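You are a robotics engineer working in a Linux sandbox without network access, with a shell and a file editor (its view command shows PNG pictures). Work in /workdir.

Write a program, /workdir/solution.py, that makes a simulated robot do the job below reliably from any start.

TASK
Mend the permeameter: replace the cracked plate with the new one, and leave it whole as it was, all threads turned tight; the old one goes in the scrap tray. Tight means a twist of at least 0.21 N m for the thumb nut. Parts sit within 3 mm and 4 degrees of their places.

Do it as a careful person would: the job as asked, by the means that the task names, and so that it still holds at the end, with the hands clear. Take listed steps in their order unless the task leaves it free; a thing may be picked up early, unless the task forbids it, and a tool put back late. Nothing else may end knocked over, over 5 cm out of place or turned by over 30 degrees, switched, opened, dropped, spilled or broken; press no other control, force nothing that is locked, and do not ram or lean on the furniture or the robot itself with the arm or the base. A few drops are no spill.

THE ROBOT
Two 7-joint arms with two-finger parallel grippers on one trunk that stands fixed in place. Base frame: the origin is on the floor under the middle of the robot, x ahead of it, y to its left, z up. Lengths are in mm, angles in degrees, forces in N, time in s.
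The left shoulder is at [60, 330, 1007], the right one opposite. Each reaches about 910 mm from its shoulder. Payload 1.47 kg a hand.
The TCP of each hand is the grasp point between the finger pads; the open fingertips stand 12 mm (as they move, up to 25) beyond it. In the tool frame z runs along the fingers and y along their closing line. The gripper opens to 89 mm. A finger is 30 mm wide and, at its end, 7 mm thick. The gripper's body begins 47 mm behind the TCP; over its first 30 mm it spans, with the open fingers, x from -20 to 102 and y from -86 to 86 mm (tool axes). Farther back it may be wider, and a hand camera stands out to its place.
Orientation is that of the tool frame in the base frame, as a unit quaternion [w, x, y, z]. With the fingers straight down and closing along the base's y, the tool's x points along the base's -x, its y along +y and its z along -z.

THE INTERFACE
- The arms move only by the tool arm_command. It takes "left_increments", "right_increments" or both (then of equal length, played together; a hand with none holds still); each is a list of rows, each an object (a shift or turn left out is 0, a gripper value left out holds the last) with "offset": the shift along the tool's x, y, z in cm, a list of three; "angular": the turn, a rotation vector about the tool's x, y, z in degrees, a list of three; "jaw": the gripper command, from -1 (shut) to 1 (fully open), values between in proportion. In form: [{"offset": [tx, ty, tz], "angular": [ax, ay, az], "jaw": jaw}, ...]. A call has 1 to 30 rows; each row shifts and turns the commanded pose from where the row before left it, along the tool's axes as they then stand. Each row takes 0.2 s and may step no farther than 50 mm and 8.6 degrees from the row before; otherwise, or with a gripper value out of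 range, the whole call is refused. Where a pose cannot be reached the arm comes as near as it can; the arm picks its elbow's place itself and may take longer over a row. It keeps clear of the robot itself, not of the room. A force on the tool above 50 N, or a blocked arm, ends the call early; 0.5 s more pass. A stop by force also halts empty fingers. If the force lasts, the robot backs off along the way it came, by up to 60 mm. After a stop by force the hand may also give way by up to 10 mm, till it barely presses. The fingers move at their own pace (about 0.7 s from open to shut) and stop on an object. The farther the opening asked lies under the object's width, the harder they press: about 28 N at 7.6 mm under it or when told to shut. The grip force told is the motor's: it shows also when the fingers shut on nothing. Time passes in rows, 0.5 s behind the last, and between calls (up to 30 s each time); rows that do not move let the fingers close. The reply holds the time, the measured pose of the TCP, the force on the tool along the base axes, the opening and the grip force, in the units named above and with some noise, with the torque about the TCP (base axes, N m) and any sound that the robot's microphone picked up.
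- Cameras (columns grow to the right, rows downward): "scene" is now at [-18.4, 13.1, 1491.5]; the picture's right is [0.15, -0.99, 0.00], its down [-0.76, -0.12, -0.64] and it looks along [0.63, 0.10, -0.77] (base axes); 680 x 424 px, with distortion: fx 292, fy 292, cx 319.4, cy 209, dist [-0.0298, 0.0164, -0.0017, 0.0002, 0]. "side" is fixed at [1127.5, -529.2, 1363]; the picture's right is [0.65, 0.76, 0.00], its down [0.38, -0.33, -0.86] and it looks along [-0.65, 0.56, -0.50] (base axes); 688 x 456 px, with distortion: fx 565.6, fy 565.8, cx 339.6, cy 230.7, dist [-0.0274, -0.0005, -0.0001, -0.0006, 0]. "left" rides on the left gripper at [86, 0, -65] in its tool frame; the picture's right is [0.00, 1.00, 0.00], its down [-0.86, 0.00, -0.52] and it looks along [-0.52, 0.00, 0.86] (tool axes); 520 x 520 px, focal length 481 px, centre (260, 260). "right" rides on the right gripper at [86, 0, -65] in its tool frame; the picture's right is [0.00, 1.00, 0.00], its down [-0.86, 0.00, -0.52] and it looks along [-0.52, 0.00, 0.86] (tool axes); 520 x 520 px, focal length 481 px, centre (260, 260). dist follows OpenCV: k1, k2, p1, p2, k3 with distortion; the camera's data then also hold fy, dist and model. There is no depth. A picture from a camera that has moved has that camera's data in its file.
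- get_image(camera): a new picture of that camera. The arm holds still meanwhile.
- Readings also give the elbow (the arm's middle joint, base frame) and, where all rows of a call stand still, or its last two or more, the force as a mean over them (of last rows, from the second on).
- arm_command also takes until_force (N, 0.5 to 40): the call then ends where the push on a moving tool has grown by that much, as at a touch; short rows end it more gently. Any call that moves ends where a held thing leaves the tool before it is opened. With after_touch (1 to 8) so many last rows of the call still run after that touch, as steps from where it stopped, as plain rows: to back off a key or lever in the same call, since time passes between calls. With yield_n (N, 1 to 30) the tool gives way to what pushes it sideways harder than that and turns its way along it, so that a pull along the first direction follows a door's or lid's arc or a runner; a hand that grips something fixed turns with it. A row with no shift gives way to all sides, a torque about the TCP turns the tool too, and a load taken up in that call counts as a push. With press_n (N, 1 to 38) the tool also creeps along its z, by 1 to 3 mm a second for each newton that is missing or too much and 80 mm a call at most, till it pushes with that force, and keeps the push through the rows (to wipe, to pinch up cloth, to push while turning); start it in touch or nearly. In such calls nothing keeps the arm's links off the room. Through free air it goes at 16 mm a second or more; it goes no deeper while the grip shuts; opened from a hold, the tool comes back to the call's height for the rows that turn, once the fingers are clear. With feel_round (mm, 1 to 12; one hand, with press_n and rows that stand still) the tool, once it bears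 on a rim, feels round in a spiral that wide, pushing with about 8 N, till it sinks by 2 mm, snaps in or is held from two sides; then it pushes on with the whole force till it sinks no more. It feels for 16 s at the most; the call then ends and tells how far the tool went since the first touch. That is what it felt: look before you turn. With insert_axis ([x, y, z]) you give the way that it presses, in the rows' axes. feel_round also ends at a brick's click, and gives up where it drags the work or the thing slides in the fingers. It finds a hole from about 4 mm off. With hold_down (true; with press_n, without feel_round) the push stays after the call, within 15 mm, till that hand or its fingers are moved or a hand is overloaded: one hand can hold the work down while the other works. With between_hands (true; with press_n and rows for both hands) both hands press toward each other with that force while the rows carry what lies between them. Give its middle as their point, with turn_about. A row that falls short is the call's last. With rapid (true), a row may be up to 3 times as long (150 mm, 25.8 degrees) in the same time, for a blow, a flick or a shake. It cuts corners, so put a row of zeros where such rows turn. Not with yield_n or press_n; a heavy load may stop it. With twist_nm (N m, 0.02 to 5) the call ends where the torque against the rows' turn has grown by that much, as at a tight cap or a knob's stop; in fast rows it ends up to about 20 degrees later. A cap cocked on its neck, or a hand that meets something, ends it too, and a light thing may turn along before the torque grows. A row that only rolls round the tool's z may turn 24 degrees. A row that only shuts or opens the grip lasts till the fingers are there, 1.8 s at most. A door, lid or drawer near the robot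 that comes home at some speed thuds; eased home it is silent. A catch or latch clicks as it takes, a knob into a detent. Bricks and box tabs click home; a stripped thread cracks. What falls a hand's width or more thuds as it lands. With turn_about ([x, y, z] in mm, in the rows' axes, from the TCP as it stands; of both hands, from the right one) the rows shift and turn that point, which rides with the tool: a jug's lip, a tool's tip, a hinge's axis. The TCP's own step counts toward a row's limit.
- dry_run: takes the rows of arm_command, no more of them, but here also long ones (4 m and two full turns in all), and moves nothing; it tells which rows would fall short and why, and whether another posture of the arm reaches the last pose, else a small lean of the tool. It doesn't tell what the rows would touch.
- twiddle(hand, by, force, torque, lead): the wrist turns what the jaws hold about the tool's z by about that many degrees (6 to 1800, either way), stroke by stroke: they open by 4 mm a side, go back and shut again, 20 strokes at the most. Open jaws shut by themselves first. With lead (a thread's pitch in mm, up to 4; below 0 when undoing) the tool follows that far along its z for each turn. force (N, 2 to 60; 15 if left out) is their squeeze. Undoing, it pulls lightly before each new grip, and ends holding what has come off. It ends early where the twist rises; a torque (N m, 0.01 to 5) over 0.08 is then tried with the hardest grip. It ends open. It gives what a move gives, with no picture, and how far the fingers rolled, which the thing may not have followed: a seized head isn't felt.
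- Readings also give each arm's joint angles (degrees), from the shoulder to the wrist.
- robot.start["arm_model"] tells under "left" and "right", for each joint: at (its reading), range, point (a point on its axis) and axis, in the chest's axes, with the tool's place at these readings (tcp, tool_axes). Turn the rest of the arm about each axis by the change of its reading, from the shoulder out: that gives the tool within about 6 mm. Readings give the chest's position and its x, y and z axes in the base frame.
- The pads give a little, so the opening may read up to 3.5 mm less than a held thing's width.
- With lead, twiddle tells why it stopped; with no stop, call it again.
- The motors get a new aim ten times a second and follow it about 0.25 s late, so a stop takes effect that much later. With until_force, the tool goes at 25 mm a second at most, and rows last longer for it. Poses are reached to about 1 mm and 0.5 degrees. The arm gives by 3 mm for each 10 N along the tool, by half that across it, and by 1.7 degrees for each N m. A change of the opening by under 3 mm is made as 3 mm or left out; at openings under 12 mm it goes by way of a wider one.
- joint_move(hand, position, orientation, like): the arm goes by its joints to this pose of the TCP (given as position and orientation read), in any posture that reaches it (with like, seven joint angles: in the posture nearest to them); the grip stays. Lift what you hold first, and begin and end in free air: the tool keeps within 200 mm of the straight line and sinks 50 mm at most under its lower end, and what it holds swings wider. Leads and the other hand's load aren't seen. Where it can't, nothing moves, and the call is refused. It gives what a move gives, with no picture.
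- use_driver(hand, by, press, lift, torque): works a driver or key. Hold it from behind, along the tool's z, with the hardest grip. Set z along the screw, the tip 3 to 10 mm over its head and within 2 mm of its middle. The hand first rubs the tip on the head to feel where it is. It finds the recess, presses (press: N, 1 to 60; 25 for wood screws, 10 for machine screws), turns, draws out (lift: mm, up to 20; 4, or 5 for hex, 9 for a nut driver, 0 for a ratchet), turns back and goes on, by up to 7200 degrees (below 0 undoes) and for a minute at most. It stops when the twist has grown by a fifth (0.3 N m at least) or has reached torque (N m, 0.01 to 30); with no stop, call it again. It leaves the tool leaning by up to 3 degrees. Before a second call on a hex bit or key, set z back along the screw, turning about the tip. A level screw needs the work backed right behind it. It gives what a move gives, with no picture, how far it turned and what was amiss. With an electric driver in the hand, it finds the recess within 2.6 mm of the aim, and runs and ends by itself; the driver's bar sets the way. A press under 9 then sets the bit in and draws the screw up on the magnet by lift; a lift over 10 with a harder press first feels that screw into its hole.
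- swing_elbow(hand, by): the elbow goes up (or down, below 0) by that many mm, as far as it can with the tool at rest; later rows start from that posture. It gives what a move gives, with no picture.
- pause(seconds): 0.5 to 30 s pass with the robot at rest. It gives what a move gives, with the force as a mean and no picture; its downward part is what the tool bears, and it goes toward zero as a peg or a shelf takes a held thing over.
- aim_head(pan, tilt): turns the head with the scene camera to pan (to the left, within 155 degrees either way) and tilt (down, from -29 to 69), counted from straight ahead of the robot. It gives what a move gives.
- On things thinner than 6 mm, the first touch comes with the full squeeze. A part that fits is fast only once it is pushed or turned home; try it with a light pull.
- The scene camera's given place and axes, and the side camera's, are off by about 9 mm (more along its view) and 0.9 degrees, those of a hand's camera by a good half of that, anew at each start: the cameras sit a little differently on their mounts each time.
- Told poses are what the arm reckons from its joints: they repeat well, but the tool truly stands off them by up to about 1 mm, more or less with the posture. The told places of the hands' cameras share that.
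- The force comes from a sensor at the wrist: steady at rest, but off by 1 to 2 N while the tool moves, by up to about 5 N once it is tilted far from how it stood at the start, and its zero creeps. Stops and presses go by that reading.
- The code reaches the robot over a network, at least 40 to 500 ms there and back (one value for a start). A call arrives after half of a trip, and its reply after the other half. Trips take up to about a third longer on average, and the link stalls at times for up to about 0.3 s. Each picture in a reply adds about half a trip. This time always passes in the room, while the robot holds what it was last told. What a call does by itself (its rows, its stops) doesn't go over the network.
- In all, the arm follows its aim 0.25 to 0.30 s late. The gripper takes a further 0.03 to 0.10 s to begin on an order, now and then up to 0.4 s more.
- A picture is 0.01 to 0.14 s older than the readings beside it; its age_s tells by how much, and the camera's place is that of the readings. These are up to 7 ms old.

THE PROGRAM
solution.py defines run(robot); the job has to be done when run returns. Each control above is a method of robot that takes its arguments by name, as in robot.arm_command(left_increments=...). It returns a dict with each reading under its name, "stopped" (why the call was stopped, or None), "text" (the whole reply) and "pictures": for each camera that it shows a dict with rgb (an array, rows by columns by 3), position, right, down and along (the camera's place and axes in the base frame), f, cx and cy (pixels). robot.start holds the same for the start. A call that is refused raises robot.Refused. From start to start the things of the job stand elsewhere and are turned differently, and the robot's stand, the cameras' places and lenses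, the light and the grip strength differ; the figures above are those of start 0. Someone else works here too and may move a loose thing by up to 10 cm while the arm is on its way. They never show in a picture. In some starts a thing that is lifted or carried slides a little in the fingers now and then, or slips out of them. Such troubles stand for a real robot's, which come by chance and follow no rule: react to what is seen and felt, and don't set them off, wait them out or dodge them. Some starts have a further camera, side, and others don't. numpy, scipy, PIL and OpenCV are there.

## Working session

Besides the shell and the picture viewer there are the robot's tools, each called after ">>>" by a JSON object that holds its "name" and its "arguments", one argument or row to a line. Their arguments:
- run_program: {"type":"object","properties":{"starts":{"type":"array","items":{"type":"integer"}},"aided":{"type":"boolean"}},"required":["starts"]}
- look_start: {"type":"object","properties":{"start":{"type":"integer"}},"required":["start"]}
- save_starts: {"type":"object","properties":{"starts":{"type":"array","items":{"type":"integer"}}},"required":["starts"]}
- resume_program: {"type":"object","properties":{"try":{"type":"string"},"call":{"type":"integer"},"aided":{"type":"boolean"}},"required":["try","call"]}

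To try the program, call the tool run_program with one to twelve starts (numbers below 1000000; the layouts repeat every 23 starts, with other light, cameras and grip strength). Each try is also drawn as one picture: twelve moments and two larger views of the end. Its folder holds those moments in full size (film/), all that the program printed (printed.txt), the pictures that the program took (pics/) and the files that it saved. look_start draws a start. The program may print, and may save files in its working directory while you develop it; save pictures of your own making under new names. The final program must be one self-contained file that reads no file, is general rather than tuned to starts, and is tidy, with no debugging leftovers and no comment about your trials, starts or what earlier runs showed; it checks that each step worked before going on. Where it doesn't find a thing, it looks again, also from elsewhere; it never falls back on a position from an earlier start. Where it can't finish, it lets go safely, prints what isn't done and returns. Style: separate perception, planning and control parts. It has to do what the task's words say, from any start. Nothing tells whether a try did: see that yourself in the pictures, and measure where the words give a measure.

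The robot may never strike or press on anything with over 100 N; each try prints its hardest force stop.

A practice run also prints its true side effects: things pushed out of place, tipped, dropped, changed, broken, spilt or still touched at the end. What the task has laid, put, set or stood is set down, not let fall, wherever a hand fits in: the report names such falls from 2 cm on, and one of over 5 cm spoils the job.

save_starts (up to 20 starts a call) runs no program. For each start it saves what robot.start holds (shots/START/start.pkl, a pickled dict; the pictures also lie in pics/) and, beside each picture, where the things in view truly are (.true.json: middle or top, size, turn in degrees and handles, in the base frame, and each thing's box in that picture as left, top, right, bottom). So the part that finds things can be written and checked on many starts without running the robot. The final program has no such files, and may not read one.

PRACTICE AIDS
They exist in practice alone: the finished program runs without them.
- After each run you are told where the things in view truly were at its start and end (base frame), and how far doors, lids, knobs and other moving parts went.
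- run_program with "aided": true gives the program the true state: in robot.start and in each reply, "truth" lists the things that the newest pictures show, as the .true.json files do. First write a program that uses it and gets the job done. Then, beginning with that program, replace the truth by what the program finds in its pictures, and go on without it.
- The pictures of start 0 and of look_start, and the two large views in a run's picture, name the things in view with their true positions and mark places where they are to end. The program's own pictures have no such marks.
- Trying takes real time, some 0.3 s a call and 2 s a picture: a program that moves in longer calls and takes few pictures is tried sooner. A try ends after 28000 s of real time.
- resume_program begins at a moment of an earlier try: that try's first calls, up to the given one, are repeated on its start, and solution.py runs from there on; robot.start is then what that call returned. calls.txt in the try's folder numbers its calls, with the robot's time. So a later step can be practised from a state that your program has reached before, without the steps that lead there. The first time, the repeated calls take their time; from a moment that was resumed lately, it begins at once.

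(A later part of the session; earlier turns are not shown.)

```bash
cd /workdir; cut -c1-230 runs/014_start2/log.txt | sed -n 1,140p
```

```text
##### 0s find the cell, the new plate and the scrap tray
1 1s l 3rows  p[ 422.7  184.1 1099.1] F[ 0.2  0.3 -0.3] Mz 0.00 w 88.8 J7 -146  [move<survey]
2 4s l 11rows  p[ 330.1  430.7 1119.7] F[-0.3  0.1 -0.3] Mz 0.00 w 88.8 J7 -94  [move<hover<rest<survey]
3 5s r 1rows  p[ 379.7  -93.2 1101.4] F[-0.1 -0.2  0.4] Mz -0.01 w 88.8 J7 -141  [move<survey]
4 8s r 12rows  p[ 330.1 -430.1 1119.6] F[0.7 0.6 0. ] Mz 0.00 w 88.8 J7 -103  [move<hover<rest<survey]
5 10s r aim_head {'pan': 0, 'tilt': 48} p[ 330.2 -429.8 1119.4] F[-0.1  0.2  0.1] Mz 0.00 w 88.8 J7 -103  [look_from_head<survey]
6 get_image scene  [look_from_head<survey]
7 15s l 17rows  p[ 672.7   67.7 1045.5] F[0.2 0.1 0.7] Mz 0.01 w 88.8 J7 -4  [move<hover<view<search]
8 16s l idle  p[ 673.    67.6 1045.4] F[-0.4 -0.1  0. ] Mz 0.00 w 88.8 J7 -4  [look<view<search<survey]
9 get_image left  [look<view<search<survey]
      find #9: cell at [641.9  82.8 756.6] yaw 88.9 tilt 0.0 sup 0.98/261 pur 0.97  ERR [ 5.7 -7.8] z 16.6 yaw -0.1 
10 18s l jaw  p[ 673.    67.6 1045.4] F[-0.5  0.1 -0.1] Mz 0.00 w 88.8 J7 -4  [jaws<survey]
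11 22s l 17rows  p[629.7  42.4 955.4] F[-0.3  0.1 -0.3] Mz 0.00 w 88.8 J7 -126  [move<hover<view<calibrate]
12 23s l idle  p[629.9  42.6 955.7] F[-0.2  0.2 -0.2] Mz 0.00 w 88.8 J7 -126  [look<view<calibrate<survey]
13 get_image left  [look<view<calibrate<survey]
      find #13: cell at [626.8  87.5 754.4] yaw 89.1 tilt 0.0 sup 1.00/310 pur 0.95  ERR [-9.3 -3.1] z 14.4 yaw 0.1 
14 26s l 9rows  p[612.   48.5 925.9] F[-0.3 -0.2  0.1] Mz -0.01 w 88.8 J7 -59  [move<hover<view<calibrate]
15 27s l idle  p[612.3  48.7 926.4] F[-0.2  0.1  0.2] Mz -0.01 w 88.8 J7 -59  [look<view<calibrate<survey]
16 get_image left  [look<view<calibrate<survey]
      find #16: cell at [633.1  77.6 752.9] yaw 89.0 tilt 0.0 sup 0.97/397 pur 0.93  ERR [ -3.1 -13. ] z 12.9 yaw 0.0 
17 31s l 9rows  p[655.4  76.3 968.8] F[-0.2  0.   0.4] Mz 0.00 w 88.8 J7 -8  [move<hover<view<calibrate]
18 32s l idle  p[655.4  76.6 968.5] F[-0.3  0.2 -0.2] Mz 0.00 w 88.8 J7 -8  [look<view<calibrate<survey]
19 get_image left  [look<view<calibrate<survey]
      find #19: cell at [640.5  83.6 757.5] yaw 89.0 tilt 0.0 sup 0.96/316 pur 0.96  ERR [ 4.3 -7. ] z 17.5 yaw 0.0 
20 35s l 9rows  p[646.2 126.2 926. ] F[ 0.  -0.5 -0.3] Mz -0.01 w 88.8 J7 46  [move<hover<view<calibrate]
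21 36s l idle  p[645.9 126.1 926. ] F[-0.5  0.2 -0.3] Mz 0.01 w 88.8 J7 46  [look<view<calibrate<survey]
22 get_image left  [look<view<calibrate<survey]
      find #22: cell at [645.1  92.9 752. ] yaw 88.8 tilt 0.0 sup 0.79/421 pur 0.90  ERR [8.9 2.3] z 12.0 yaw -0.2 
23 39s l 9rows  p[667.7 100.8 959. ] F[-0.4  0.1  0.2] Mz -0.01 w 88.8 J7 117  [move<hover<view<calibrate]
24 40s l idle  p[667.8 101.  958.8] F[-0.3 -0.1 -0.1] Mz -0.01 w 88.8 J7 118  [look<view<calibrate<survey]
25 get_image left  [look<view<calibrate<survey]
      find #25: cell at [635.9  95.1 756.3] yaw 89.0 tilt 0.0 sup 1.00/307 pur 0.98  ERR [-0.3  4.5] z 16.3 yaw -0.0 
      calibrate 5 mount [-3.1 -0.  16.3] [0.  0.1 0.2] sup 0.95 [635.3  88.6 741.2]
26 43s l jaw  p[667.8 101.  958.8] F[-0.2 -0.1  0. ] Mz -0.01 w 44.7 J7 118  [jaws<survey]
27 48s l 25rows  p[635.6  88.8 912.5] F[-0.4  0.1 -0.2] Mz 0.00 w 44.7 J7 -72  [move<hover<survey]
28 52s l 15rows {'until_force': 5.0} p[635.4  87.9 852. ] F[-0.2 -0.1  0.2] Mz 0.00 w 44.7 J7 -72  [feel<approach<touch_down<survey]
29 55s l 13rows {'until_force': 3.5} p[635.4  88.  845.2] F[-0.3 -0.1  0.6] Mz 0.00 w 44.7 J7 -72 stopped in row 11 (left hand): the force on the tool changed by as much as was asked; the commanded pose now lies on the row's line,
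30 56s l idle  p[635.4  87.9 845.2] F[-0.3  0.   0.2] Mz 0.00 w 44.7 J7 -72  [touch_down<survey]
31 58s l 4rows  p[635.6  88.5 912.1] F[-0.3 -0.2  0.1] Mz -0.01 w 44.7 J7 -72  [move<rise<survey]
      find #13: new plate NONE 
      find #16: new plate NONE 
      find #19: new plate NONE 
      find #22: new plate NONE 
      find #25: new plate NONE 
      find #13: scrap NONE 
      find #16: scrap NONE 
      find #19: scrap NONE 
      find #22: scrap NONE 
      find #25: scrap NONE 
##### 58s slide the cell within reach
##### 58s take off the thumb nut
32 62s l jaw  p[635.5  88.3 911.9] F[-0.2 -0.2  0. ] Mz -0.01 w 44.7 J7 -72  [jaws<take_out<take_off]
33 63s l 2rows  p[636.2 138.1 911.6] F[-0.1 -0.4 -0.4] Mz -0.01 w 44.7 J7 -77  [move<hover<over_seat<inspect]
34 64s l idle  p[636.2 138.5 911.3] F[-0.2  0.  -0.2] Mz -0.01 w 44.7 J7 -77  [look<over_seat<inspect<take_out]
35 get_image left  [look<over_seat<inspect<take_out]
      find_cell #35: cell at [635.5  88.7 739.9] yaw 88.9 tilt 0.0 sup 1.00/142 pur 1.00  ERR [-0.7 -1.9] z -0.1 yaw -0.1 
      find_on_cell #35: thumb nut at [636.3 139.  833. ] yaw 127.3 tilt 0.1 sup 0.99/78 pur 0.94  ERR [-0.7 -1. ] z -0.0 
36 68s l 13rows {'until_force': 5.0} p[636.2 139.3 861.3] F[-0.3  0.   0. ] Mz 0.00 w 44.7 J7 -77  [feel<approach<unscrew<take_out]
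37 69s l idle  p[636.2 139.3 861. ] F[-0.3  0.   0. ] Mz 0.00 w 44.7 J7 -77  [trim<twiddle<unscrew<take_out]
38 70s l 1rows  p[636.  137.9 860.9] F[-0.2  0.   0.1] Mz 0.00 w 44.7 J7 -77  [move<trim<twiddle<unscrew]
39 70s l idle  p[636.1 138.  860.8] F[-0.3  0.   0.1] Mz 0.00 w 44.7 J7 -77  [trim<twiddle<unscrew<take_out]
40 72s l 1rows  p[637.4 139.3 862. ] F[-0.2  0.3 -0.1] Mz 0.00 w 44.7 J7 -77  [move<trim<twiddle<unscrew]
41 72s l idle  p[637.3 139.2 862. ] F[-0.3  0.  -0.1] Mz -0.01 w 44.7 J7 -77  [trim<twiddle<unscrew<take_out]
42 73s l 1rows  p[636.4 138.3 860.8] F[-0.1 -0.3  0. ] Mz 0.00 w 44.7 J7 -77  [move<trim<twiddle<unscrew]
43 74s l idle  p[636.5 138.4 860.7] F[-0.1 -0.2  0. ] Mz 0.00 w 44.7 J7 -77  [trim<twiddle<unscrew<take_out]
44 75s l 1rows  p[636.3 138.3 861.7] F[-0.2 -0.3 -0.2] Mz -0.01 w 44.7 J7 -77  [move<trim<twiddle<unscrew]
45 128s l twiddle {'by': -720, 'lead': -1.25, 'force': 25, 'torque': 0.8} p[636.4 139.1 865.4] F[ 0.   0.  -0.1] Mz -0.01 w 48.0 J7 98 fingers rolled: -720.0 | strokes: 5 [twiddle<unscrew<take_out<take_off]
46 129s l idle  p[636.4 139.1 865.4] F[ 0.1  0.  -0.1] Mz -0.01 w 48.0 J7 98  [trim<twiddle<unscrew<take_out]
47 130s l 1rows  p[636.2 139.2 865.3] F[ 0.1 -0.2  0. ] Mz 0.00 w 48.0 J7 98  [move<trim<twiddle<unscrew]
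48 131s l idle  p[636.3 139.  865.4] F[ 0.2 -0.3  0. ] Mz 0.00 w 48.0 J7 98  [trim<twiddle<unscrew<take_out]
49 132s l 1rows  p[636.5 137.7 865.7] F[ 0.1 -0.7  0.3] Mz -0.01 w 48.0 J7 98  [move<trim<twiddle<unscrew]
50 133s l idle  p[636.5 138.  865.4] F[-0.1 -0.5 -0.1] Mz -0.01 w 48.0 J7 98  [trim<twiddle<unscrew<take_out]
51 134s l 1rows  p[636.4 138.7 865.4] F[-0.1 -0.4  0.2] Mz 0.00 w 48.0 J7 98  [move<trim<twiddle<unscrew]
52 135s l idle  p[636.5 138.8 865.7] F[-0.2 -0.2  0.2] Mz 0.00 w 48.0 J7 98  [trim<twiddle<unscrew<take_out]
53 197s l twiddle {'by': -720, 'lead': -1.25, 'force': 25, 'torque': 0.8} p[636.4 138.7 868.8] F[ 0.1 -0.2 -0.2] Mz 0.00 w 48.0 J7 100 fingers rolled: -720.0 | strokes: 5 [twiddle<unscrew<take_out<take_off]
54 198s l idle  p[636.4 138.7 868.8] F[ 0.2 -0.3 -0.1] Mz 0.00 w 48.0 J7 100  [trim<twiddle<unscrew<take_out]
55 199s l 1rows  p[636.4 139.2 868.4] F[-0.1 -0.2 -0.1] Mz 0.00 w 48.0 J7 101  [move<trim<twiddle<unscrew]
56 200s l idle  p[636.5 139.  868.6] F[ 0.1 -0.2  0.1] Mz 0.00 w 48.0 J7 101  [trim<twiddle<unscrew<take_out]
57 262s l twiddle {'by': -720, 'lead': -1.25, 'force': 25, 'torque': 0.8} p[636.6 138.6 872.3] F[ 0.2 -0.3 -0.1] Mz 0.00 w 48.0 J7 103 fingers rolled: -720.0 | strokes: 5 [twiddle<unscrew<take_out<take_off]
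58 262s l idle  p[636.6 138.6 872.3] F[ 0.  -0.4  0. ] Mz -0.01 w 48.0 J7 103  [trim<twiddle<unscrew<take_out]
59 263s l 1rows  p[636.4 138.5 870.1] F[ 0.  -0.2 -0.1] Mz 0.00 w 48.0 J7 103  [move<trim<twiddle<unscrew]
60 264s l idle  p[636.6 138.6 870.2] F[ 0.  -0.2 -0.1] Mz 0.00 w 48.0 J7 103  [trim<twiddle<unscrew<take_out]
61 283s l twiddle {'by': -720, 'lead': -1.25, 'force': 25, 'torque': 0.8} p[636.6 138.4 876.3] F[ 0.1  0.  -0.1] Mz 0.00 w 32.1 J7 168 fingers rolled: -250.0 | strokes: 2 | stopped: it has come off its thread and is still held [tw
62 284s l 3rows {'until_force': 10.0} p[636.2 138.4 882.1] F[ 0.2 -0.2 -0.1] Mz 0.00 w 32.1 J7 168  [feel<take_out<take_off]
63 286s l 2rows  p[635.9 138.9 911.5] F[ 0.  -0.2 -0.5] Mz 0.00 w 32.1 J7 169  [move<rise<take_out<take_off]
64 287s l idle  p[636.  138.5 911.6] F[-0.2 -0.4 -0.2] Mz 0.00 w 32.1 J7 169  [look<take_out<take_off]
65 get_image left  [look<take_out<take_off]
      find_in_hand #65: thumb nut at [636.4 138.2 881.3] yaw -20.7 tilt 0.0 sup 0.47/102 pur 1.00  ERR [ 0.4 -1.8] z 0.3 held [-0.6 -0.1 30.3] change [-0.6 -0.1  2. ]
66 293s l 24rows  p[739.5 176.2 911.7] F[-0.1 -0.4 -0.2] Mz 0.01 w 31.5 J7 -18  [move<hover<set_down<park]
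67 294s l 5rows  p[740.  176.5 825.9] F[ 0.1 -0.7  0.3] Mz 0.00 w 31.5 J7 -17  [move<set_down<park<take_off]
68 298s l 13rows {'until_force': 5.0} p[739.5 177.1 777.2] F[-0.1 -0.4  0.2] Mz 0.01 w 31.5 J7 -17  [feel<approach<touch_down<set_down]
69 301s l 14rows {'until_force': 3.5} p[739.4 177.1 770.7] F[ 0.  -0.4  0.5] Mz 0.01 w 31.5 J7 -17 stopped in row 11 (left hand): the force on the tool changed by as much as was asked; the commanded pose now lies on the row's line
70 302s l idle  p[739.4 177.1 770.7] F[ 0.  -0.4  0.3] Mz 0.01 w 31.5 J7 -17  [touch_down<set_down<park<take_off]
71 303s l jaw  p[739.4 177.1 770.7] F[ 0.  -0.2  0.1] Mz 0.01 w 43.5 J7 -17  [jaws<let_go<set_down<park]
72 304s l 3rows  p[739.1 177.2 790.8] F[ 0.1 -0.4 -0.1] Mz 0.01 w 43.5 J7 -17  [move<set_down<park<take_off]
73 306s l 7rows  p[740.2 176.6 911.5] F[ 0.  -0.4 -0.2] Mz 0.00 w 43.5 J7 -18  [move<rise<set_down<park]
##### 306s take off the thumb nut
74 307s l jaw  p[740.  176.7 911.7] F[ 0.1 -0.5  0. ] Mz 0.01 w 43.5 J7 -18  [jaws<take_out<take_off]
75 310s l 8rows  p[633.8  38.5 913.1] F[ 0.1 -0.4 -0.2] Mz 0.01 w 43.5 J7 -58  [move<hover<over_seat<inspect]
76 311s l idle  p[634.   38.9 912.6] F[ 0.1 -0.4 -0.1] Mz 0.00 w 43.5 J7 -58  [look<over_seat<inspect<take_out]
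77 get_image left  [look<over_seat<inspect<take_out]
      find_cell #77: cell at [635.3  88.7 739.9] yaw 88.7 tilt 0.0 sup 0.97/219 pur 0.94  ERR [ 0.1 -1.9] z -0.1 yaw -0.3 
      find_on_cell #77: thumb nut at [634.1  38.6 833. ] yaw 126.8 tilt 0.4 sup 0.96/79 pur 0.71  ERR [-0.9 -1.4] z 0.0 
78 315s l 13rows {'until_force': 5.0} p[634.2  39.3 861.4] F[-0.1 -0.5  0.1] Mz 0.01 w 43.5 J7 -57  [feel<approach<unscrew<take_out]
79 316s l idle  p[634.3  39.2 861.7] F[ 0.  -0.4  0.1] Mz 0.00 w 43.5 J7 -57  [trim<twiddle<unscrew<take_out]
80 316s l 1rows  p[634.2  38.3 861.8] F[-0.2 -0.6  0.3] Mz 0.01 w 43.5 J7 -57  [move<trim<twiddle<unscrew]
81 317s l idle  p[634.1  38.1 861.7] F[-0.2 -0.5  0. ] Mz 0.01 w 43.5 J7 -57  [trim<twiddle<unscrew<take_out]
82 318s l 1rows  p[633.9  38.5 861.3] F[ 0.5 -0.5  0.2] Mz 0.01 w 43.5 J7 -57  [move<trim<twiddle<unscrew]
83 319s l idle  p[634.1  38.9 861.2] F[ 0.2 -0.4  0. ] Mz 0.01 w 43.5 J7 -57  [trim<twiddle<unscrew<take_out]
84 320s l 1rows  p[634.   39.4 861.1] F[ 0.2 -0.3  0. ] Mz 0.01 w 43.5 J7 -57  [move<trim<twiddle<unscrew]
85 321s l idle  p[634.   39.1 860.9] F[ 0.  -0.6 -0.3] Mz 0.01 w 43.5 J7 -57  [trim<twiddle<unscrew<take_out]
86 322s l 1rows  p[634.1  38.  862.3] F[ 0.1 -0.6 -0.1] Mz 0.00 w 43.5 J7 -57  [move<trim<twiddle<unscrew]
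87 376s l twiddle {'by': -720, 'lead': -1.25, 'force': 25, 'torque': 0.8} p[634.1  39.2 865.4] F[ 0.4 -0.5 -0.3] Mz 0.00 w 48.0 J7 110 fingers rolled: -720.0 | strokes: 5 [twiddle<unscrew<take_out<take_off]
88 376s l idle  p[634.   39.2 865.4] F[ 0.3 -0.5 -0.3] Mz 0.01 w 48.0 J7 110  [trim<twiddle<unscrew<take_out]
89 377s l 1rows  p[634.2  39.2 865.5] F[ 0.4 -0.2 -0.2] Mz 0.01 w 48.0 J7 110  [move<trim<twiddle<unscrew]
90 378s l idle  p[634.1  39.1 865.4] F[ 0.3 -0.2 -0.2] Mz 0.00 w 48.0 J7 110  [trim<twiddle<unscrew<take_out]
91 379s l 1rows  p[634.1  38.7 865.4] F[ 0.2  0.3 -0.4] Mz 0.01 w 48.0 J7 111  [move<trim<twiddle<unscrew]
92 380s l idle  p[634.3  38.3 865.4] F[ 0.3 -0.4 -0.3] Mz 0.00 w 48.0 J7 111  [trim<twiddle<unscrew<take_out]
93 381s l 1rows  p[634.4  38.7 865.4] F[ 0.  -0.7 -0.4] Mz 0.01 w 48.0 J7 110  [move<trim<twiddle<unscrew]
94 382s l idle  p[634.5  38.9 865.4] F[ 0.  -0.8 -0.5] Mz 0.01 w 48.0 J7 110  [trim<twiddle<unscrew<take_out]
95 383s l 1rows  p[634.5  38.9 865.4] F[ 0.  -0.8 -0.3] Mz 0.00 w 48.0 J7 110  [move<trim<twiddle<unscrew]
96 445s l twiddle {'by': -720, 'lead': -1.25, 'force': 25, 'torque': 0.8} p[634.5  38.5 869. ] F[ 0.1 -0.7  0. ] Mz 0.00 w 48.0 J7 111 fingers rolled: -720.0 | strokes: 5 [twiddle<unscrew<take_out<take_off]
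97 446s l idle  p[634.5  38.4 869. ] F[ 0.  -0.7 -0.1] Mz 0.00 w 48.0 J7 111  [trim<twiddle<unscrew<take_out]
98 447s l 1rows  p[634.2  38.6 868.8] F[ 0.2 -0.5  0. ] Mz 0.00 w 48.0 J7 111  [move<trim<twiddle<unscrew]
99 448s l idle  p[634.4  38.5 869.1] F[ 0.3 -0.5 -0.1] Mz 0.00 w 48.0 J7 111  [trim<twiddle<unscrew<take_out]
100 509s l twiddle {'by': -720, 'lead': -1.25, 'force': 25, 'torque': 0.8} p[634.7  39.1 872.3] F[ 0.2 -0.7  0.3] Mz 0.00 w 48.0 J7 112 fingers rolled: -720.0 | strokes: 5 [twiddle<unscrew<take_out<take_off]
101 510s l idle  p[634.7  39.1 872.3] F[ 0.1 -0.7  0.2] Mz 0.00 w 48.0 J7 112  [trim<twiddle<unscrew<take_out]
102 511s l 1rows  p[634.6  39.4 870. ] F[ 0.4 -0.6  0. ] Mz 0.01 w 48.0 J7 112  [move<trim<twiddle<unscrew]
103 512s l idle  p[634.6  39.2 870.3] F[ 0.4 -0.7  0. ] Mz 0.01 w 48.0 J7 112  [trim<twiddle<unscrew<take_out]
104 513s l 1rows  p[633.2  37.9 870.1] F[ 0.1 -1.3 -0.2] Mz 0.00 w 48.0 J7 112  [move<trim<twiddle<unscrew]
105 514s l idle  p[633.4  38.2 870.2] F[ 0.5 -0.7 -0.1] Mz 0.01 w 48.0 J7 112  [trim<twiddle<unscrew<take_out]
106 515s l 1rows  p[634.8  38.  871.5] F[ 0.3 -0.7  0.1] Mz 0.01 w 48.0 J7 112  [move<trim<twiddle<unscrew]
107 516s l idle  p[634.7  38.1 871.3] F[ 0.3 -0.7  0.1] Mz 0.01 w 48.0 J7 112  [trim<twiddle<unscrew<take_out]
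108 517s l 1rows  p[634.3  39.2 870.1] F[ 0.3 -0.7  0.3] Mz 0.01 w 48.0 J7 112  [move<trim<twiddle<unscrew]
109 535s l twiddle {'by': -720, 'lead': -1.25, 'force': 25, 'torque': 0.8} p[634.2  39.6 876.4] F[ 0.5 -0.7 -0.1] Mz 0.00 w 32.1 J7 158 fingers rolled: -230.0 | strokes: 2 | stopped: it has come off its thread and is still held [t
110 536s l 3rows {'until_force': 10.0} p[634.   39.5 882.3] F[ 0.3 -0.6 -0.2] Mz -0.01 w 32.1 J7 158  [feel<take_out<take_off]
111 538s l 2rows  p[634.1  39.2 912.4] F[ 0.3 -0.6  0.4] Mz 0.00 w 32.1 J7 159  [move<rise<take_out<take_off]
112 538s l idle  p[634.3  39.3 911.6] F[ 0.4 -0.7 -0.4] Mz 0.00 w 32.1 J7 159  [look<take_out<take_off]
113 get_image left  [look<take_out<take_off]
      find_in_hand #113: thumb nut at [634.6  38.9 881.5] yaw -40.5 tilt 0.0 sup 0.52/102 pur 1.00  ERR [-0.4 -1.1] z 0.5 held [-0.6 -0.1 30.1] change [-0.6 -0.1  1.9]
```

```bash
cd /workdir; cut -c1-200 runs/014_start2/log.txt | sed -n 141,215p | grep -v "trim" ; grep -h "stopped" runs/014_start2/log.txt | sed 's/.*J7 [-0-9]* //' | sed 's/row [0-9]*/row N/; s/\[.*//' | sort | uniq -c; grep -h "find_in_hand\|find_cell\|find_on_cell\|calibrate 5" runs/014_start[46]/log.txt | cut -c1-200
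```

```text
114 544s l 22rows  p[611.3 240.4 912.2] F[ 0.5 -0.8  0. ] Mz 0.00 w 0.0 J7 -20 heard: thud | stopped in row 22 (left hand): the held thing left the tool; the commanded pose is now the measured one [mo
115 545s l jaw  p[611.  240.2 912.3] F[ 0.5 -0.9  0.3] Mz 0.00 w 44.1 J7 -20  [jaws<let_go<move<hover]
##### 545s   the thumb nut slipped out of the fingers
##### 545s take off the head
116 546s l jaw  p[611.  240.2 912.3] F[ 0.6 -1.   0.3] Mz 0.00 w 44.1 J7 -20  [jaws<take_out<take_off]
117 549s l 8rows  p[635.7  88.5 911.8] F[ 0.4 -0.5 -0.5] Mz 0.00 w 44.1 J7 -64  [move<hover<over_seat<inspect]
118 550s l idle  p[635.4  88.9 911.9] F[ 0.3 -0.7 -0.2] Mz 0.00 w 44.1 J7 -64  [look<over_seat<inspect<take_out]
119 get_image left  [look<over_seat<inspect<take_out]
      find_cell #119: cell at [635.6  89.  739.9] yaw 88.7 tilt 0.0 sup 0.98/213 pur 0.98 
      find_on_cell #119: cell head at [635.3  88.8 811.4] yaw 88.7 tilt 0.2 sup 0.95/263 pur 0.98 
120 554s l 16rows {'until_force': 5.0} p[635.   88.8 848.8] F[ 0.7 -0.3 -0.1] Mz 0.00 w 44.1 J7 -63  [feel<approach<grasp<take_out]
122 556s l jaw  p[635.2  88.6 849.3] F[ 0.8 -0.7  0.2] Mz 0.00 w 32.1 J7 -63  [jaws<shut_on<grasp<take_out]
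123 561s l 22rows {'until_force': 10.0} p[635.1  88.9 890.5] F[ 0.3 -0.7 -1.9] Mz 0.00 w 32.1 J7 -64  [feel<take_out<take_off]
124 562s l 2rows  p[635.5  88.9 911.3] F[ 0.4 -0.9 -2. ] Mz 0.00 w 32.1 J7 -64  [move<rise<take_out<take_off]
125 563s l idle  p[635.4  89.2 911. ] F[ 0.4 -0.9 -2. ] Mz 0.00 w 32.1 J7 -64  [look<take_out<take_off]
126 get_image left  [look<take_out<take_off]
      find_in_hand #126: cell head at [635.4  89.6 872.9] yaw 88.6 tilt 0.0 sup 0.92/222 pur 0.99 held [-0.4 -0.  38.1] change [-0.4 -0.   0.4]
127 566s l 8rows  p[756.  287.7 912.5] F[ 0.9 -1.2 -1.5] Mz 0.00 w 32.1 J7 -58  [move<hover<set_down<park]
128 568s l 4rows  p[756.2 287.8 833.5] F[ 0.3 -0.4 -1.3] Mz 0.01 w 32.1 J7 -58  [move<set_down<park<take_off]
129 571s l 13rows {'until_force': 5.0} p[755.7 287.9 784.1] F[ 0.3 -0.5 -1.6] Mz 0.00 w 32.1 J7 -58  [feel<approach<touch_down<set_down]
130 574s l 15rows {'until_force': 3.5} p[755.6 287.9 778.6] F[ 0.2 -1.1 -1.3] Mz 0.01 w 32.1 J7 -58 stopped in row 11 (left hand): the force on the tool changed by as much as was asked; the commanded 
131 575s l idle  p[755.8 287.9 778.8] F[ 0.2 -1.2 -1.8] Mz 0.01 w 32.1 J7 -58  [touch_down<set_down<park<take_off]
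132 576s l jaw  p[756.1 287.9 778.8] F[ 0.2 -1.  -0.1] Mz 0.00 w 44.4 J7 -58  [jaws<let_go<set_down<park]
133 577s l 3rows  p[755.6 287.9 798.6] F[ 0.3 -0.8 -0.1] Mz 0.00 w 44.4 J7 -58  [move<set_down<park<take_off]
134 579s l 6rows  p[755.3 288.3 912.2] F[ 0.3 -0.6  0.1] Mz 0.00 w 44.4 J7 -58  [move<rise<set_down<park]
##### 579s take off the soil ring
135 580s l jaw  p[755.4 288.2 911.7] F[ 0.5 -0.8  0.1] Mz 0.00 w 66.3 J7 -58  [jaws<take_out<take_off]
136 583s l 8rows  p[636.4  89.2 911.7] F[ 0.7 -0.6  0. ] Mz -0.01 w 66.3 J7 -64  [move<hover<over_seat<inspect]
137 584s l idle  p[636.2  88.9 911.4] F[ 0.5 -0.8  0. ] Mz 0.00 w 66.3 J7 -64  [look<over_seat<inspect<take_out]
138 get_image left  [look<over_seat<inspect<take_out]
      find_cell #138: cell at [635.4  88.9 739.9] yaw 88.7 tilt 0.0 sup 0.96/281 pur 1.00 
      find_on_cell #138: brass soil ring at [635.3  87.7 772. ] yaw 88.7 tilt 0.9 sup 0.96/205 pur 1.00 
139 590s l 26rows {'until_force': 5.0} p[636.1  86.7 810. ] F[ 0.2 -0.8  0.2] Mz 0.00 w 66.3 J7 -62  [feel<approach<grasp<take_out]
148 599s l jaw  p[635.5  87.2 810.6] F[ 0.4 -0.3  0.2] Mz 0.00 w 54.0 J7 -62  [jaws<shut_on<grasp<take_out]
149 602s l 9rows {'until_force': 10.0} p[636.   87.6 827.6] F[ 0.5 -1.  -1.9] Mz 0.00 w 54.0 J7 -62  [feel<take_out<take_off]
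150 603s l 5rows  p[635.8  87.7 911.8] F[ 0.3 -0.7 -2.4] Mz 0.00 w 54.0 J7 -64  [move<rise<take_out<take_off]
151 604s l idle  p[635.9  87.4 911.7] F[ 0.4 -0.8 -2.4] Mz 0.00 w 54.0 J7 -63  [look<take_out<take_off]
152 get_image left  [look<take_out<take_off]
      find_in_hand #152: brass soil ring at [635.6  89.1 873. ] yaw 88.9 tilt 0.2 sup 0.92/267 pur 1.00 held [-1.8  0.1 38.7] change [-1.8  0.1  0.1]
153 608s l 12rows  p[557.8 312.2 912.2] F[ 0.3 -1.  -2.4] Mz 0.00 w 54.0 J7 -0  [move<hover<set_down<park]
154 610s l 4rows  p[557.3 311.9 833.9] F[ 0.3 -0.9 -2.1] Mz 0.00 w 54.0 J7 -1  [move<set_down<park<take_off]
155 613s l 13rows {'until_force': 5.0} p[557.4 311.8 785.2] F[ 0.3 -0.6 -2.3] Mz 0.01 w 54.0 J7 -1  [feel<approach<touch_down<set_down]
156 616s l 15rows {'until_force': 3.5} p[557.4 311.8 779.6] F[ 0.4 -0.6 -2.5] Mz 0.00 w 54.0 J7 -1 stopped in row 10 (left hand): the force on the tool changed by as much as was asked; the commanded p
157 617s l idle  p[557.6 311.9 779.8] F[ 0.3 -0.5 -2.4] Mz 0.01 w 54.0 J7 -1  [touch_down<set_down<park<take_off]
158 618s l jaw  p[557.7 311.9 780. ] F[ 0.2 -0.7 -0.1] Mz 0.00 w 67.2 J7 -1  [jaws<let_go<set_down<park]
159 619s l 3rows  p[557.3 311.9 799.3] F[ 0.2 -0.6 -0.2] Mz 0.00 w 67.2 J7 -1  [move<set_down<park<take_off]
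160 621s l 6rows  p[557.2 312.9 912.2] F[ 0.4 -0.5 -0.4] Mz 0.00 w 67.2 J7 -0  [move<rise<set_down<park]
##### 621s put the cracked plate in the scrap tray
161 622s l jaw  p[557.2 312.8 911.7] F[ 0.4 -0.8 -0.2] Mz 0.00 w 67.2 J7 -0  [jaws<take_out<scrap]
162 625s l 12rows  p[636.   90.1 911.2] F[ 0.6 -0.8  0.6] Mz 0.00 w 67.2 J7 -63  [move<hover<over_seat<inspect]
163 626s l idle  p[635.4  89.7 911.1] F[ 0.5 -0.7 -0.1] Mz 0.00 w 67.2 J7 -63  [look<over_seat<inspect<take_out]
164 get_image left  [look<over_seat<inspect<take_out]
      find_cell #164: cell at [635.2  88.7 739.9] yaw 88.7 tilt 0.0 sup 0.95/251 pur 1.00 
      find_on_cell #164: cracked plate at [635.1  88.6 761. ] yaw 88.7 tilt 0.2 sup 0.97/63 pur 1.00 
165 633s l 30rows {'until_force': 5.0} p[636.   89.5 794.2] F[ 0.5 -0.7  0. ] Mz 0.01 w 67.2 J7 -62  [feel<approach<touch_down<grasp]
166 634s l 1rows {'until_force': 5.0} p[636.1  89.2 791.1] F[ 0.8 -0.8  0.1] Mz 0.00 w 67.2 J7 -62  [feel<approach<touch_down<grasp]
167 637s l 11rows {'until_force': 3.5} p[635.4  89.6 780.5] F[ 0.4 -0.9  0.3] Mz 0.01 w 67.2 J7 -61  [feel<touch_down<grasp<take_out]
##### 637s   there was nothing to be felt below
168 640s l 7rows  p[635.3  89.8 911.7] F[ 0.5 -0.8 -0.4] Mz 0.01 w 67.2 J7 -63  [move<rise<recover]
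169 640s l 1rows  p[635.7  89.1 912.3] F[ 0.4 -0.7  0.1] Mz 0.00 w 67.2 J7 -63  [move<hover<over_seat<inspect]
170 641s l idle  p[635.7  89.2 912.3] F[ 0.5 -0.7  0.1] Mz 0.01 w 67.2 J7 -63  [look<over_seat<inspect<recover]
171 get_image left  [look<over_seat<inspect<recover]
      find_cell #171: cell at [635.6  88.8 739.9] yaw 88.7 tilt 0.0 sup 0.96/249 pur 1.00 
      find_on_cell #171: cracked plate at [635.4  88.8 761. ] yaw 88.7 tilt 0.4 sup 0.95/63 pur 1.00 
172 643s l jaw  p[635.7  89.2 912.4] F[ 0.4 -0.7  0.1] Mz 0.00 w 67.2 J7 -63  [jaws<take_out<scrap]
173 644s l 1rows  p[635.7  89.2 912.4] F[ 0.3 -0.7  0.1] Mz 0.00 w 67.2 J7 -63  [move<hover<over_seat<inspect]
      1 fingers rolled: -230.0 | strokes: 2 | stopped: it has come off its thread and is still held 
      1 fingers rolled: -250.0 | strokes: 2 | stopped: it has come off its thread and is still held 
      1 heard: thud | stopped in row N (left hand): the held thing left the tool; the commanded pose is now the measured one 
      4 stopped in row N (left hand): the force on the tool changed by as much as was asked; the commanded pose now lies on the row's line, as far along as the tool got 
      calibrate 5 mount [-0.8  1.6  9.3] [0.3 0.4 0.4] sup 0.96 [676.1  16.7 740.4]
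      find_cell #35: cell at [676.3  17.3 739.5] yaw 51.3 tilt 0.0 sup 0.91/199 pur 0.92  ERR [-0.4 -0.9] z -0.5 yaw 0.3 
      find_on_cell #35: thumb nut at [707.3  55.9 833. ] yaw 38.9 tilt 0.6 sup 0.92/79 pur 1.00  ERR [ 0.3 -0.1] z -0.0 
      find_in_hand #59: thumb nut at [707.9  55.8 884. ] yaw -128.1 tilt 0.9 sup 0.48/87 pur 1.00  ERR [-0.1 -1.2] z 1.0 ttilt 2 held [-0.4 -0.2 28.1] change [-0.4 -0.2 -0.2]
      find_cell #71: cell at [675.9  16.7 739.5] yaw 51.1 tilt 0.0 sup 1.00/138 pur 1.00  ERR [-0.7 -1.5] z -0.5 yaw 0.1 
      find_on_cell #71: thumb nut at [644.6 -22.1 832.8] yaw 88.9 tilt 0.3 sup 0.95/79 pur 1.00  ERR [-0.4 -0.1] z -0.2 
      find_in_hand #96: thumb nut at [644.7 -23.  883. ] yaw -49.9 tilt 0.0 sup 0.53/88 pur 1.00  ERR [-0.3 -1. ] z 0.0 held [-0.4 -0.1 28.5] change [-0.4 -0.1  0.2]
      find_cell #108: cell at [676.1  16.8 739.5] yaw 51.2 tilt 0.0 sup 1.00/213 pur 0.98  ERR [-0.6 -1.5] z -0.5 yaw 0.2 
      find_on_cell #108: cell head at [676.   16.9 810.5] yaw 51.2 tilt 0.5 sup 0.97/253 pur 0.98  ERR [ 0.  -0.1] z -0.5 yaw 0.2 
      find_in_hand #117: cell head at [676.   16.5 875.4] yaw -128.7 tilt 0.0 sup 0.92/235 pur 0.97  ERR [-1.  -0.5] z 0.4 yaw 0.3 held [-0.1 -0.2 37.3] change [-0.1 -0.2 -0.4]
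      find_cell #129: cell at [675.9  16.6 739.5] yaw 51.2 tilt 0.0 sup 0.98/267 pur 1.00  ERR [-0.7 -1.6] z -0.5 yaw 0.2 
      find_on_cell #129: brass soil ring at [676.3  17.2 771.6] yaw 51.2 tilt 0.2 sup 0.96/163 pur 1.00  ERR [0.3 0.2] z 0.6 
      find_in_hand #143: brass soil ring at [676.8  17.3 872.7] yaw -128.8 tilt 0.0 sup 0.98/269 pur 1.00  ERR [-0.2 -0.7] z 0.7 held [-0.4 -0.2 39.5] change [-0.4 -0.2  0.9]
      find_cell #155: cell at [675.7  16.8 739.5] yaw 51.3 tilt 0.0 sup 0.97/240 pur 1.00  ERR [-1.  -1.4] z -0.5 yaw 0.3 
      find_on_cell #155: cracked plate at [676.   17.4 762. ] yaw 51.3 tilt 0.4 sup 0.95/62 pur 1.00  ERR [0.  0.4] z -0.0 
      find_cell #161: cell at [675.9  16.7 739.5] yaw 51.3 tilt 0.0 sup 0.97/236 pur 1.00  ERR [-0.8 -1.5] z -0.5 yaw 0.3 
      find_on_cell #161: cracked plate at [676.4  17.6 762.3] yaw 51.3 tilt 1.3 sup 0.97/59 pur 1.00  ERR [0.4 0.6] z 0.3 
      find_cell #165: cell at [676.1  16.8 739.5] yaw 51.3 tilt 0.0 sup 0.97/236 pur 1.00  ERR [-0.6 -1.5] z -0.5 yaw 0.3 
      find_on_cell #165: cracked plate at [676.5  17.5 762.1] yaw 51.3 tilt 0.7 sup 0.97/58 pur 1.00  ERR [0.5 0.5] z 0.1 
      find_cell #171: cell at [675.8  16.6 739.5] yaw 51.2 tilt 0.0 sup 0.97/241 pur 1.00  ERR [-0.8 -1.7] z -0.5 yaw 0.2 
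      find_on_cell #171: cracked plate at [676.4  17.5 762.6] yaw 51.2 tilt 1.1 sup 0.95/55 pur 1.00  ERR [0.4 0.5] z 0.6 
      find_cell #175: cell at [675.8  16.6 739.5] yaw 51.3 tilt 0.0 sup 0.97/241 pur 1.00  ERR [-0.8 -1.7] z -0.5 yaw 0.3 
      find_on_cell #175: cracked plate at [676.5  17.5 762.5] yaw 51.2 tilt 1.0 sup 0.95/55 pur 1.00  ERR [0.5 0.5] z 0.5 
      find_cell #181: cell at [675.8  16.6 739.5] yaw 51.3 tilt 0.0 sup 0.98/243 pur 1.00  ERR [-0.8 -1.6] z -0.5 yaw 0.3 
      find_on_cell #181: cracked plate at [676.5  17.6 762.5] yaw 51.3 tilt 1.2 sup 0.96/56 pur 1.00  ERR [0.5 0.6] z 0.5 
      find_cell #185: cell at [675.8  16.6 739.5] yaw 51.3 tilt 0.0 sup 0.98/243 pur 1.00  ERR [-0.8 -1.6] z -0.5 yaw 0.3 
      find_on_cell #185: cracked plate at [676.5  17.5 762.5] yaw 51.3 tilt 1.2 sup 0.96/56 pur 1.00  ERR [0.5 0.5] z 0.5 
      find_cell #191: cell at [675.9  17.  739.5] yaw 51.2 tilt 0.0 sup 0.98/243 pur 1.00  ERR [-0.8 -1.2] z -0.5 yaw 0.2 
      find_on_cell #191: cracked plate at [676.4  17.9 762.4] yaw 51.2 tilt 1.2 sup 0.95/55 pur 1.00  ERR [0.4 0.9] z 0.4 
      find_cell #195: cell at [675.9  17.  739.5] yaw 51.2 tilt 0.0 sup 0.98/243 pur 1.00  ERR [-0.7 -1.2] z -0.5 yaw 0.2 
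      find_on_cell #195: cracked plate at [676.5  17.9 762.4] yaw 51.2 tilt 1.2 sup 0.95/55 pur 1.00  ERR [0.5 0.9] z 0.4 
      find_cell #201: cell at [675.7  16.8 739.5] yaw 51.2 tilt 0.0 sup 0.97/238 pur 1.00  ERR [-1.  -1.4] z -0.5 yaw 0.2 
      find_on_cell #201: cracked plate at [676.2  17.7 762.4] yaw 51.2 tilt 1.1 sup 0.95/57 pur 1.00  ERR [0.2 0.7] z 0.4 
      find_cell #205: cell at [675.7  16.9 739.5] yaw 51.2 tilt 0.0 sup 0.97/238 pur 1.00  ERR [-1.  -1.4] z -0.5 yaw 0.2 
      find_on_cell #205: cracked plate at [676.2  17.7 762.4] yaw 51.2 tilt 1.1 sup 0.95/57 pur 1.00  ERR [0.2 0.7] z 0.4 
      calibrate 5 mount [  3.3   2.6 -11.4] [0.  0.2 0.9] sup 0.95 [734.7 255.6 740. ]
      find_cell #34: cell at [735.3 255.4 738.7] yaw 20.1 tilt 0.0 sup 1.00/214 pur 0.96  ERR [ 0.3 -1.2] z -1.3 yaw 0.1 
      find_on_cell #34: cell head at [734.8 255.3 809.3] yaw 20.0 tilt 0.4 sup 0.99/197 pur 0.97  ERR [-0.2 -1.7] z -1.7 yaw -0.0 
      find_cell #53: cell at [705.8 257.9 738.7] yaw 20.0 tilt 0.0 sup 0.98/214 pur 0.97  ERR [-0.1 -1.7] z -1.3 yaw -0.0 
      find_on_cell #53: cell head at [704.4 258.3 809.5] yaw 19.8 tilt 0.4 sup 0.96/195 pur 0.96  ERR [ 0.4 -1.7] z -1.5 yaw -0.2 
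      find_cell #57: cell at [705.7 258.3 738.7] yaw 19.9 tilt 0.0 sup 0.99/185 pur 0.94  ERR [-0.3 -1.4] z -1.3 yaw -0.1 
      find_on_cell #57: thumb nut at [752.2 275.4 831.9] yaw 58.1 tilt 0.9 sup 0.84/77 pur 1.00  ERR [ 0.2 -1.6] z -1.1 
      find_in_hand #79: thumb nut at [752.6 275.3 881.3] yaw -160.2 tilt 0.2 sup 0.51/84 pur 1.00  ERR [ 0.6 -0.7] z -0.7 held [-0.3  0.  29.3] change [-0.3  0.   1. ]
      find_cell #91: cell at [705.6 257.9 738.7] yaw 19.9 tilt 0.0 sup 0.99/133 pur 1.00  ERR [-0.4 -1.7] z -1.3 yaw -0.1 
      find_on_cell #91: thumb nut at [658.4 241.1 831.8] yaw 57.2 tilt 0.3 sup 0.86/77 pur 1.00  ERR [ 0.4 -0.9] z -1.2 
      find_in_hand #117: thumb nut at [658.3 240.8 883.2] yaw -160.7 tilt 0.6 sup 0.52/84 pur 1.00  ERR [ 0.3 -1.2] z -0.8 held [-1.2 -0.  28. ] change [-1.2 -0.  -0.3]
      find_cell #129: cell at [706.1 258.2 738.7] yaw 19.8 tilt 0.0 sup 0.95/230 pur 0.98  ERR [ 0.2 -1.4] z -1.3 yaw -0.2 
      find_on_cell #129: cell head at [704.4 258.5 809.5] yaw 19.8 tilt 0.4 sup 0.98/240 pur 0.97  ERR [ 0.4 -1.5] z -1.5 yaw -0.2 
      find_in_hand #142: cell head at [704.6 258.7 874.2] yaw -160.3 tilt 0.0 sup 0.95/242 pur 0.99  ERR [-0.4 -1.3] z -0.8 yaw -0.3 held [ 0.1  0.1 38. ] change [0.1 0.1 0.2]
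      find_cell #154: cell at [705.7 258.2 738.7] yaw 19.7 tilt 0.0 sup 0.96/280 pur 1.00  ERR [-0.2 -1.4] z -1.3 yaw -0.3 
      find_on_cell #154: brass soil ring at [705.6 258.5 771.2] yaw 19.7 tilt 0.8 sup 0.88/159 pur 1.00  ERR [ 1.6 -1.5] z 0.2 
      find_in_hand #163: brass soil ring at [704.3 258.  871.4] yaw -160.5 tilt 0.0 sup 0.93/312 pur 1.00  ERR [ 0.3 -1. ] z -0.6 held [-0.8  0.  38.7] change [-0.8  0.   0.1]
      find_cell #175: cell at [705.5 258.  738.7] yaw 19.7 tilt 0.0 sup 0.96/220 pur 1.00  ERR [-0.5 -1.6] z -1.3 yaw -0.3 
      find_on_cell #175: cracked plate at [706.3 258.5 762. ] yaw 19.7 tilt 1.7 sup 0.96/53 pur 1.00  ERR [ 1.3 -0.5] z -0.0 
      find_cell #181: cell at [705.4 258.2 738.7] yaw 19.7 tilt 0.0 sup 0.98/220 pur 1.00  ERR [-0.6 -1.4] z -1.3 yaw -0.3 
      find_on_cell #181: cracked plate at [706.3 258.8 761.9] yaw 19.7 tilt 1.8 sup 0.94/54 pur 1.00  ERR [ 1.3 -0.2] z -0.1 
      find_cell #185: cell at [705.4 258.2 738.7] yaw 19.7 tilt 0.0 sup 0.97/220 pur 1.00  ERR [-0.6 -1.4] z -1.3 yaw -0.3 
      find_on_cell #185: cracked plate at [706.3 258.7 761.9] yaw 19.7 tilt 1.8 sup 0.94/54 pur 1.00  ERR [ 1.3 -0.3] z -0.1 
      find_cell #191: cell at [705.6 257.9 738.7] yaw 19.7 tilt 0.0 sup 0.96/219 pur 1.00  ERR [-0.4 -1.7] z -1.3 yaw -0.3 
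      find_on_cell #191: cracked plate at [706.5 258.5 762. ] yaw 19.7 tilt 1.7 sup 0.94/53 pur 1.00  ERR [ 1.5 -0.5] z -0.0 
      find_cell #195: cell at [705.6 258.1 738.7] yaw 19.7 tilt 0.0 sup 0.96/220 pur 1.00  ERR [-0.4 -1.6] z -1.3 yaw -0.3 
      find_on_cell #195: cracked plate at [706.1 258.5 761.3] yaw 19.7 tilt 0.5 sup 0.97/59 pur 1.00  ERR [ 1.1 -0.5] z -0.7 
      find_cell #201: cell at [705.6 258.2 738.7] yaw 19.7 tilt 0.0 sup 0.97/219 pur 1.00  ERR [-0.4 -1.5] z -1.3 yaw -0.3 
      find_on_cell #201: cracked plate at [706.4 258.6 761.8] yaw 19.7 tilt 1.7 sup 0.94/54 pur 1.00  ERR [ 1.4 -0.4] z -0.2 
      find_cell #205: cell at [705.6 258.2 738.7] yaw 19.7 tilt 0.0 sup 0.96/219 pur 1.00  ERR [-0.4 -1.5] z -1.3 yaw -0.3 
      find_on_cell #205: cracked plate at [706.4 258.6 761.8] yaw 19.7 tilt 1.7 sup 0.94/54 pur 1.00  ERR [ 1.4 -0.4] z -0.2 
      find_cell #211: cell at [705.7 258.1 738.7] yaw 19.7 tilt 0.0 sup 0.97/220 pur 1.00  ERR [-0.3 -1.6] z -1.3 yaw -0.3 
      find_on_cell #211: cracked plate at [706.4 258.6 761.6] yaw 19.7 tilt 1.6 sup 0.96/53 pur 1.00  ERR [ 1.4 -0.4] z -0.4 
      find_cell #215: cell at [705.7 258.1 738.7] yaw 19.7 tilt 0.0 sup 0.98/220 pur 1.00  ERR [-0.3 -1.6] z -1.3 yaw -0.3 
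      find_on_cell #215: cracked plate at [706.4 258.5 761.7] yaw 19.7 tilt 1.5 sup 0.96/53 pur 1.00  ERR [ 1.4 -0.5] z -0.3 
      find_cell #221: cell at [705.5 258.  738.7] yaw 19.7 tilt 0.0 sup 0.98/220 pur 1.00  ERR [-0.5 -1.6] z -1.3 yaw -0.3 
      find_on_cell #221: cracked plate at [705.8 258.4 761.1] yaw 19.7 tilt 0.2 sup 0.92/59 pur 1.00  ERR [ 0.8 -0.6] z -0.9 
      find_cell #225: cell at [705.5 257.9 738.7] yaw 19.7 tilt 0.0 sup 0.97/220 pur 1.00  ERR [-0.5 -1.7] z -1.3 yaw -0.3 
      find_on_cell #225: cracked plate at [705.7 258.2 760.9] yaw 19.7 tilt 0.2 sup 0.95/62 pur 1.00  ERR [ 0.7 -0.8] z -1.1 
```

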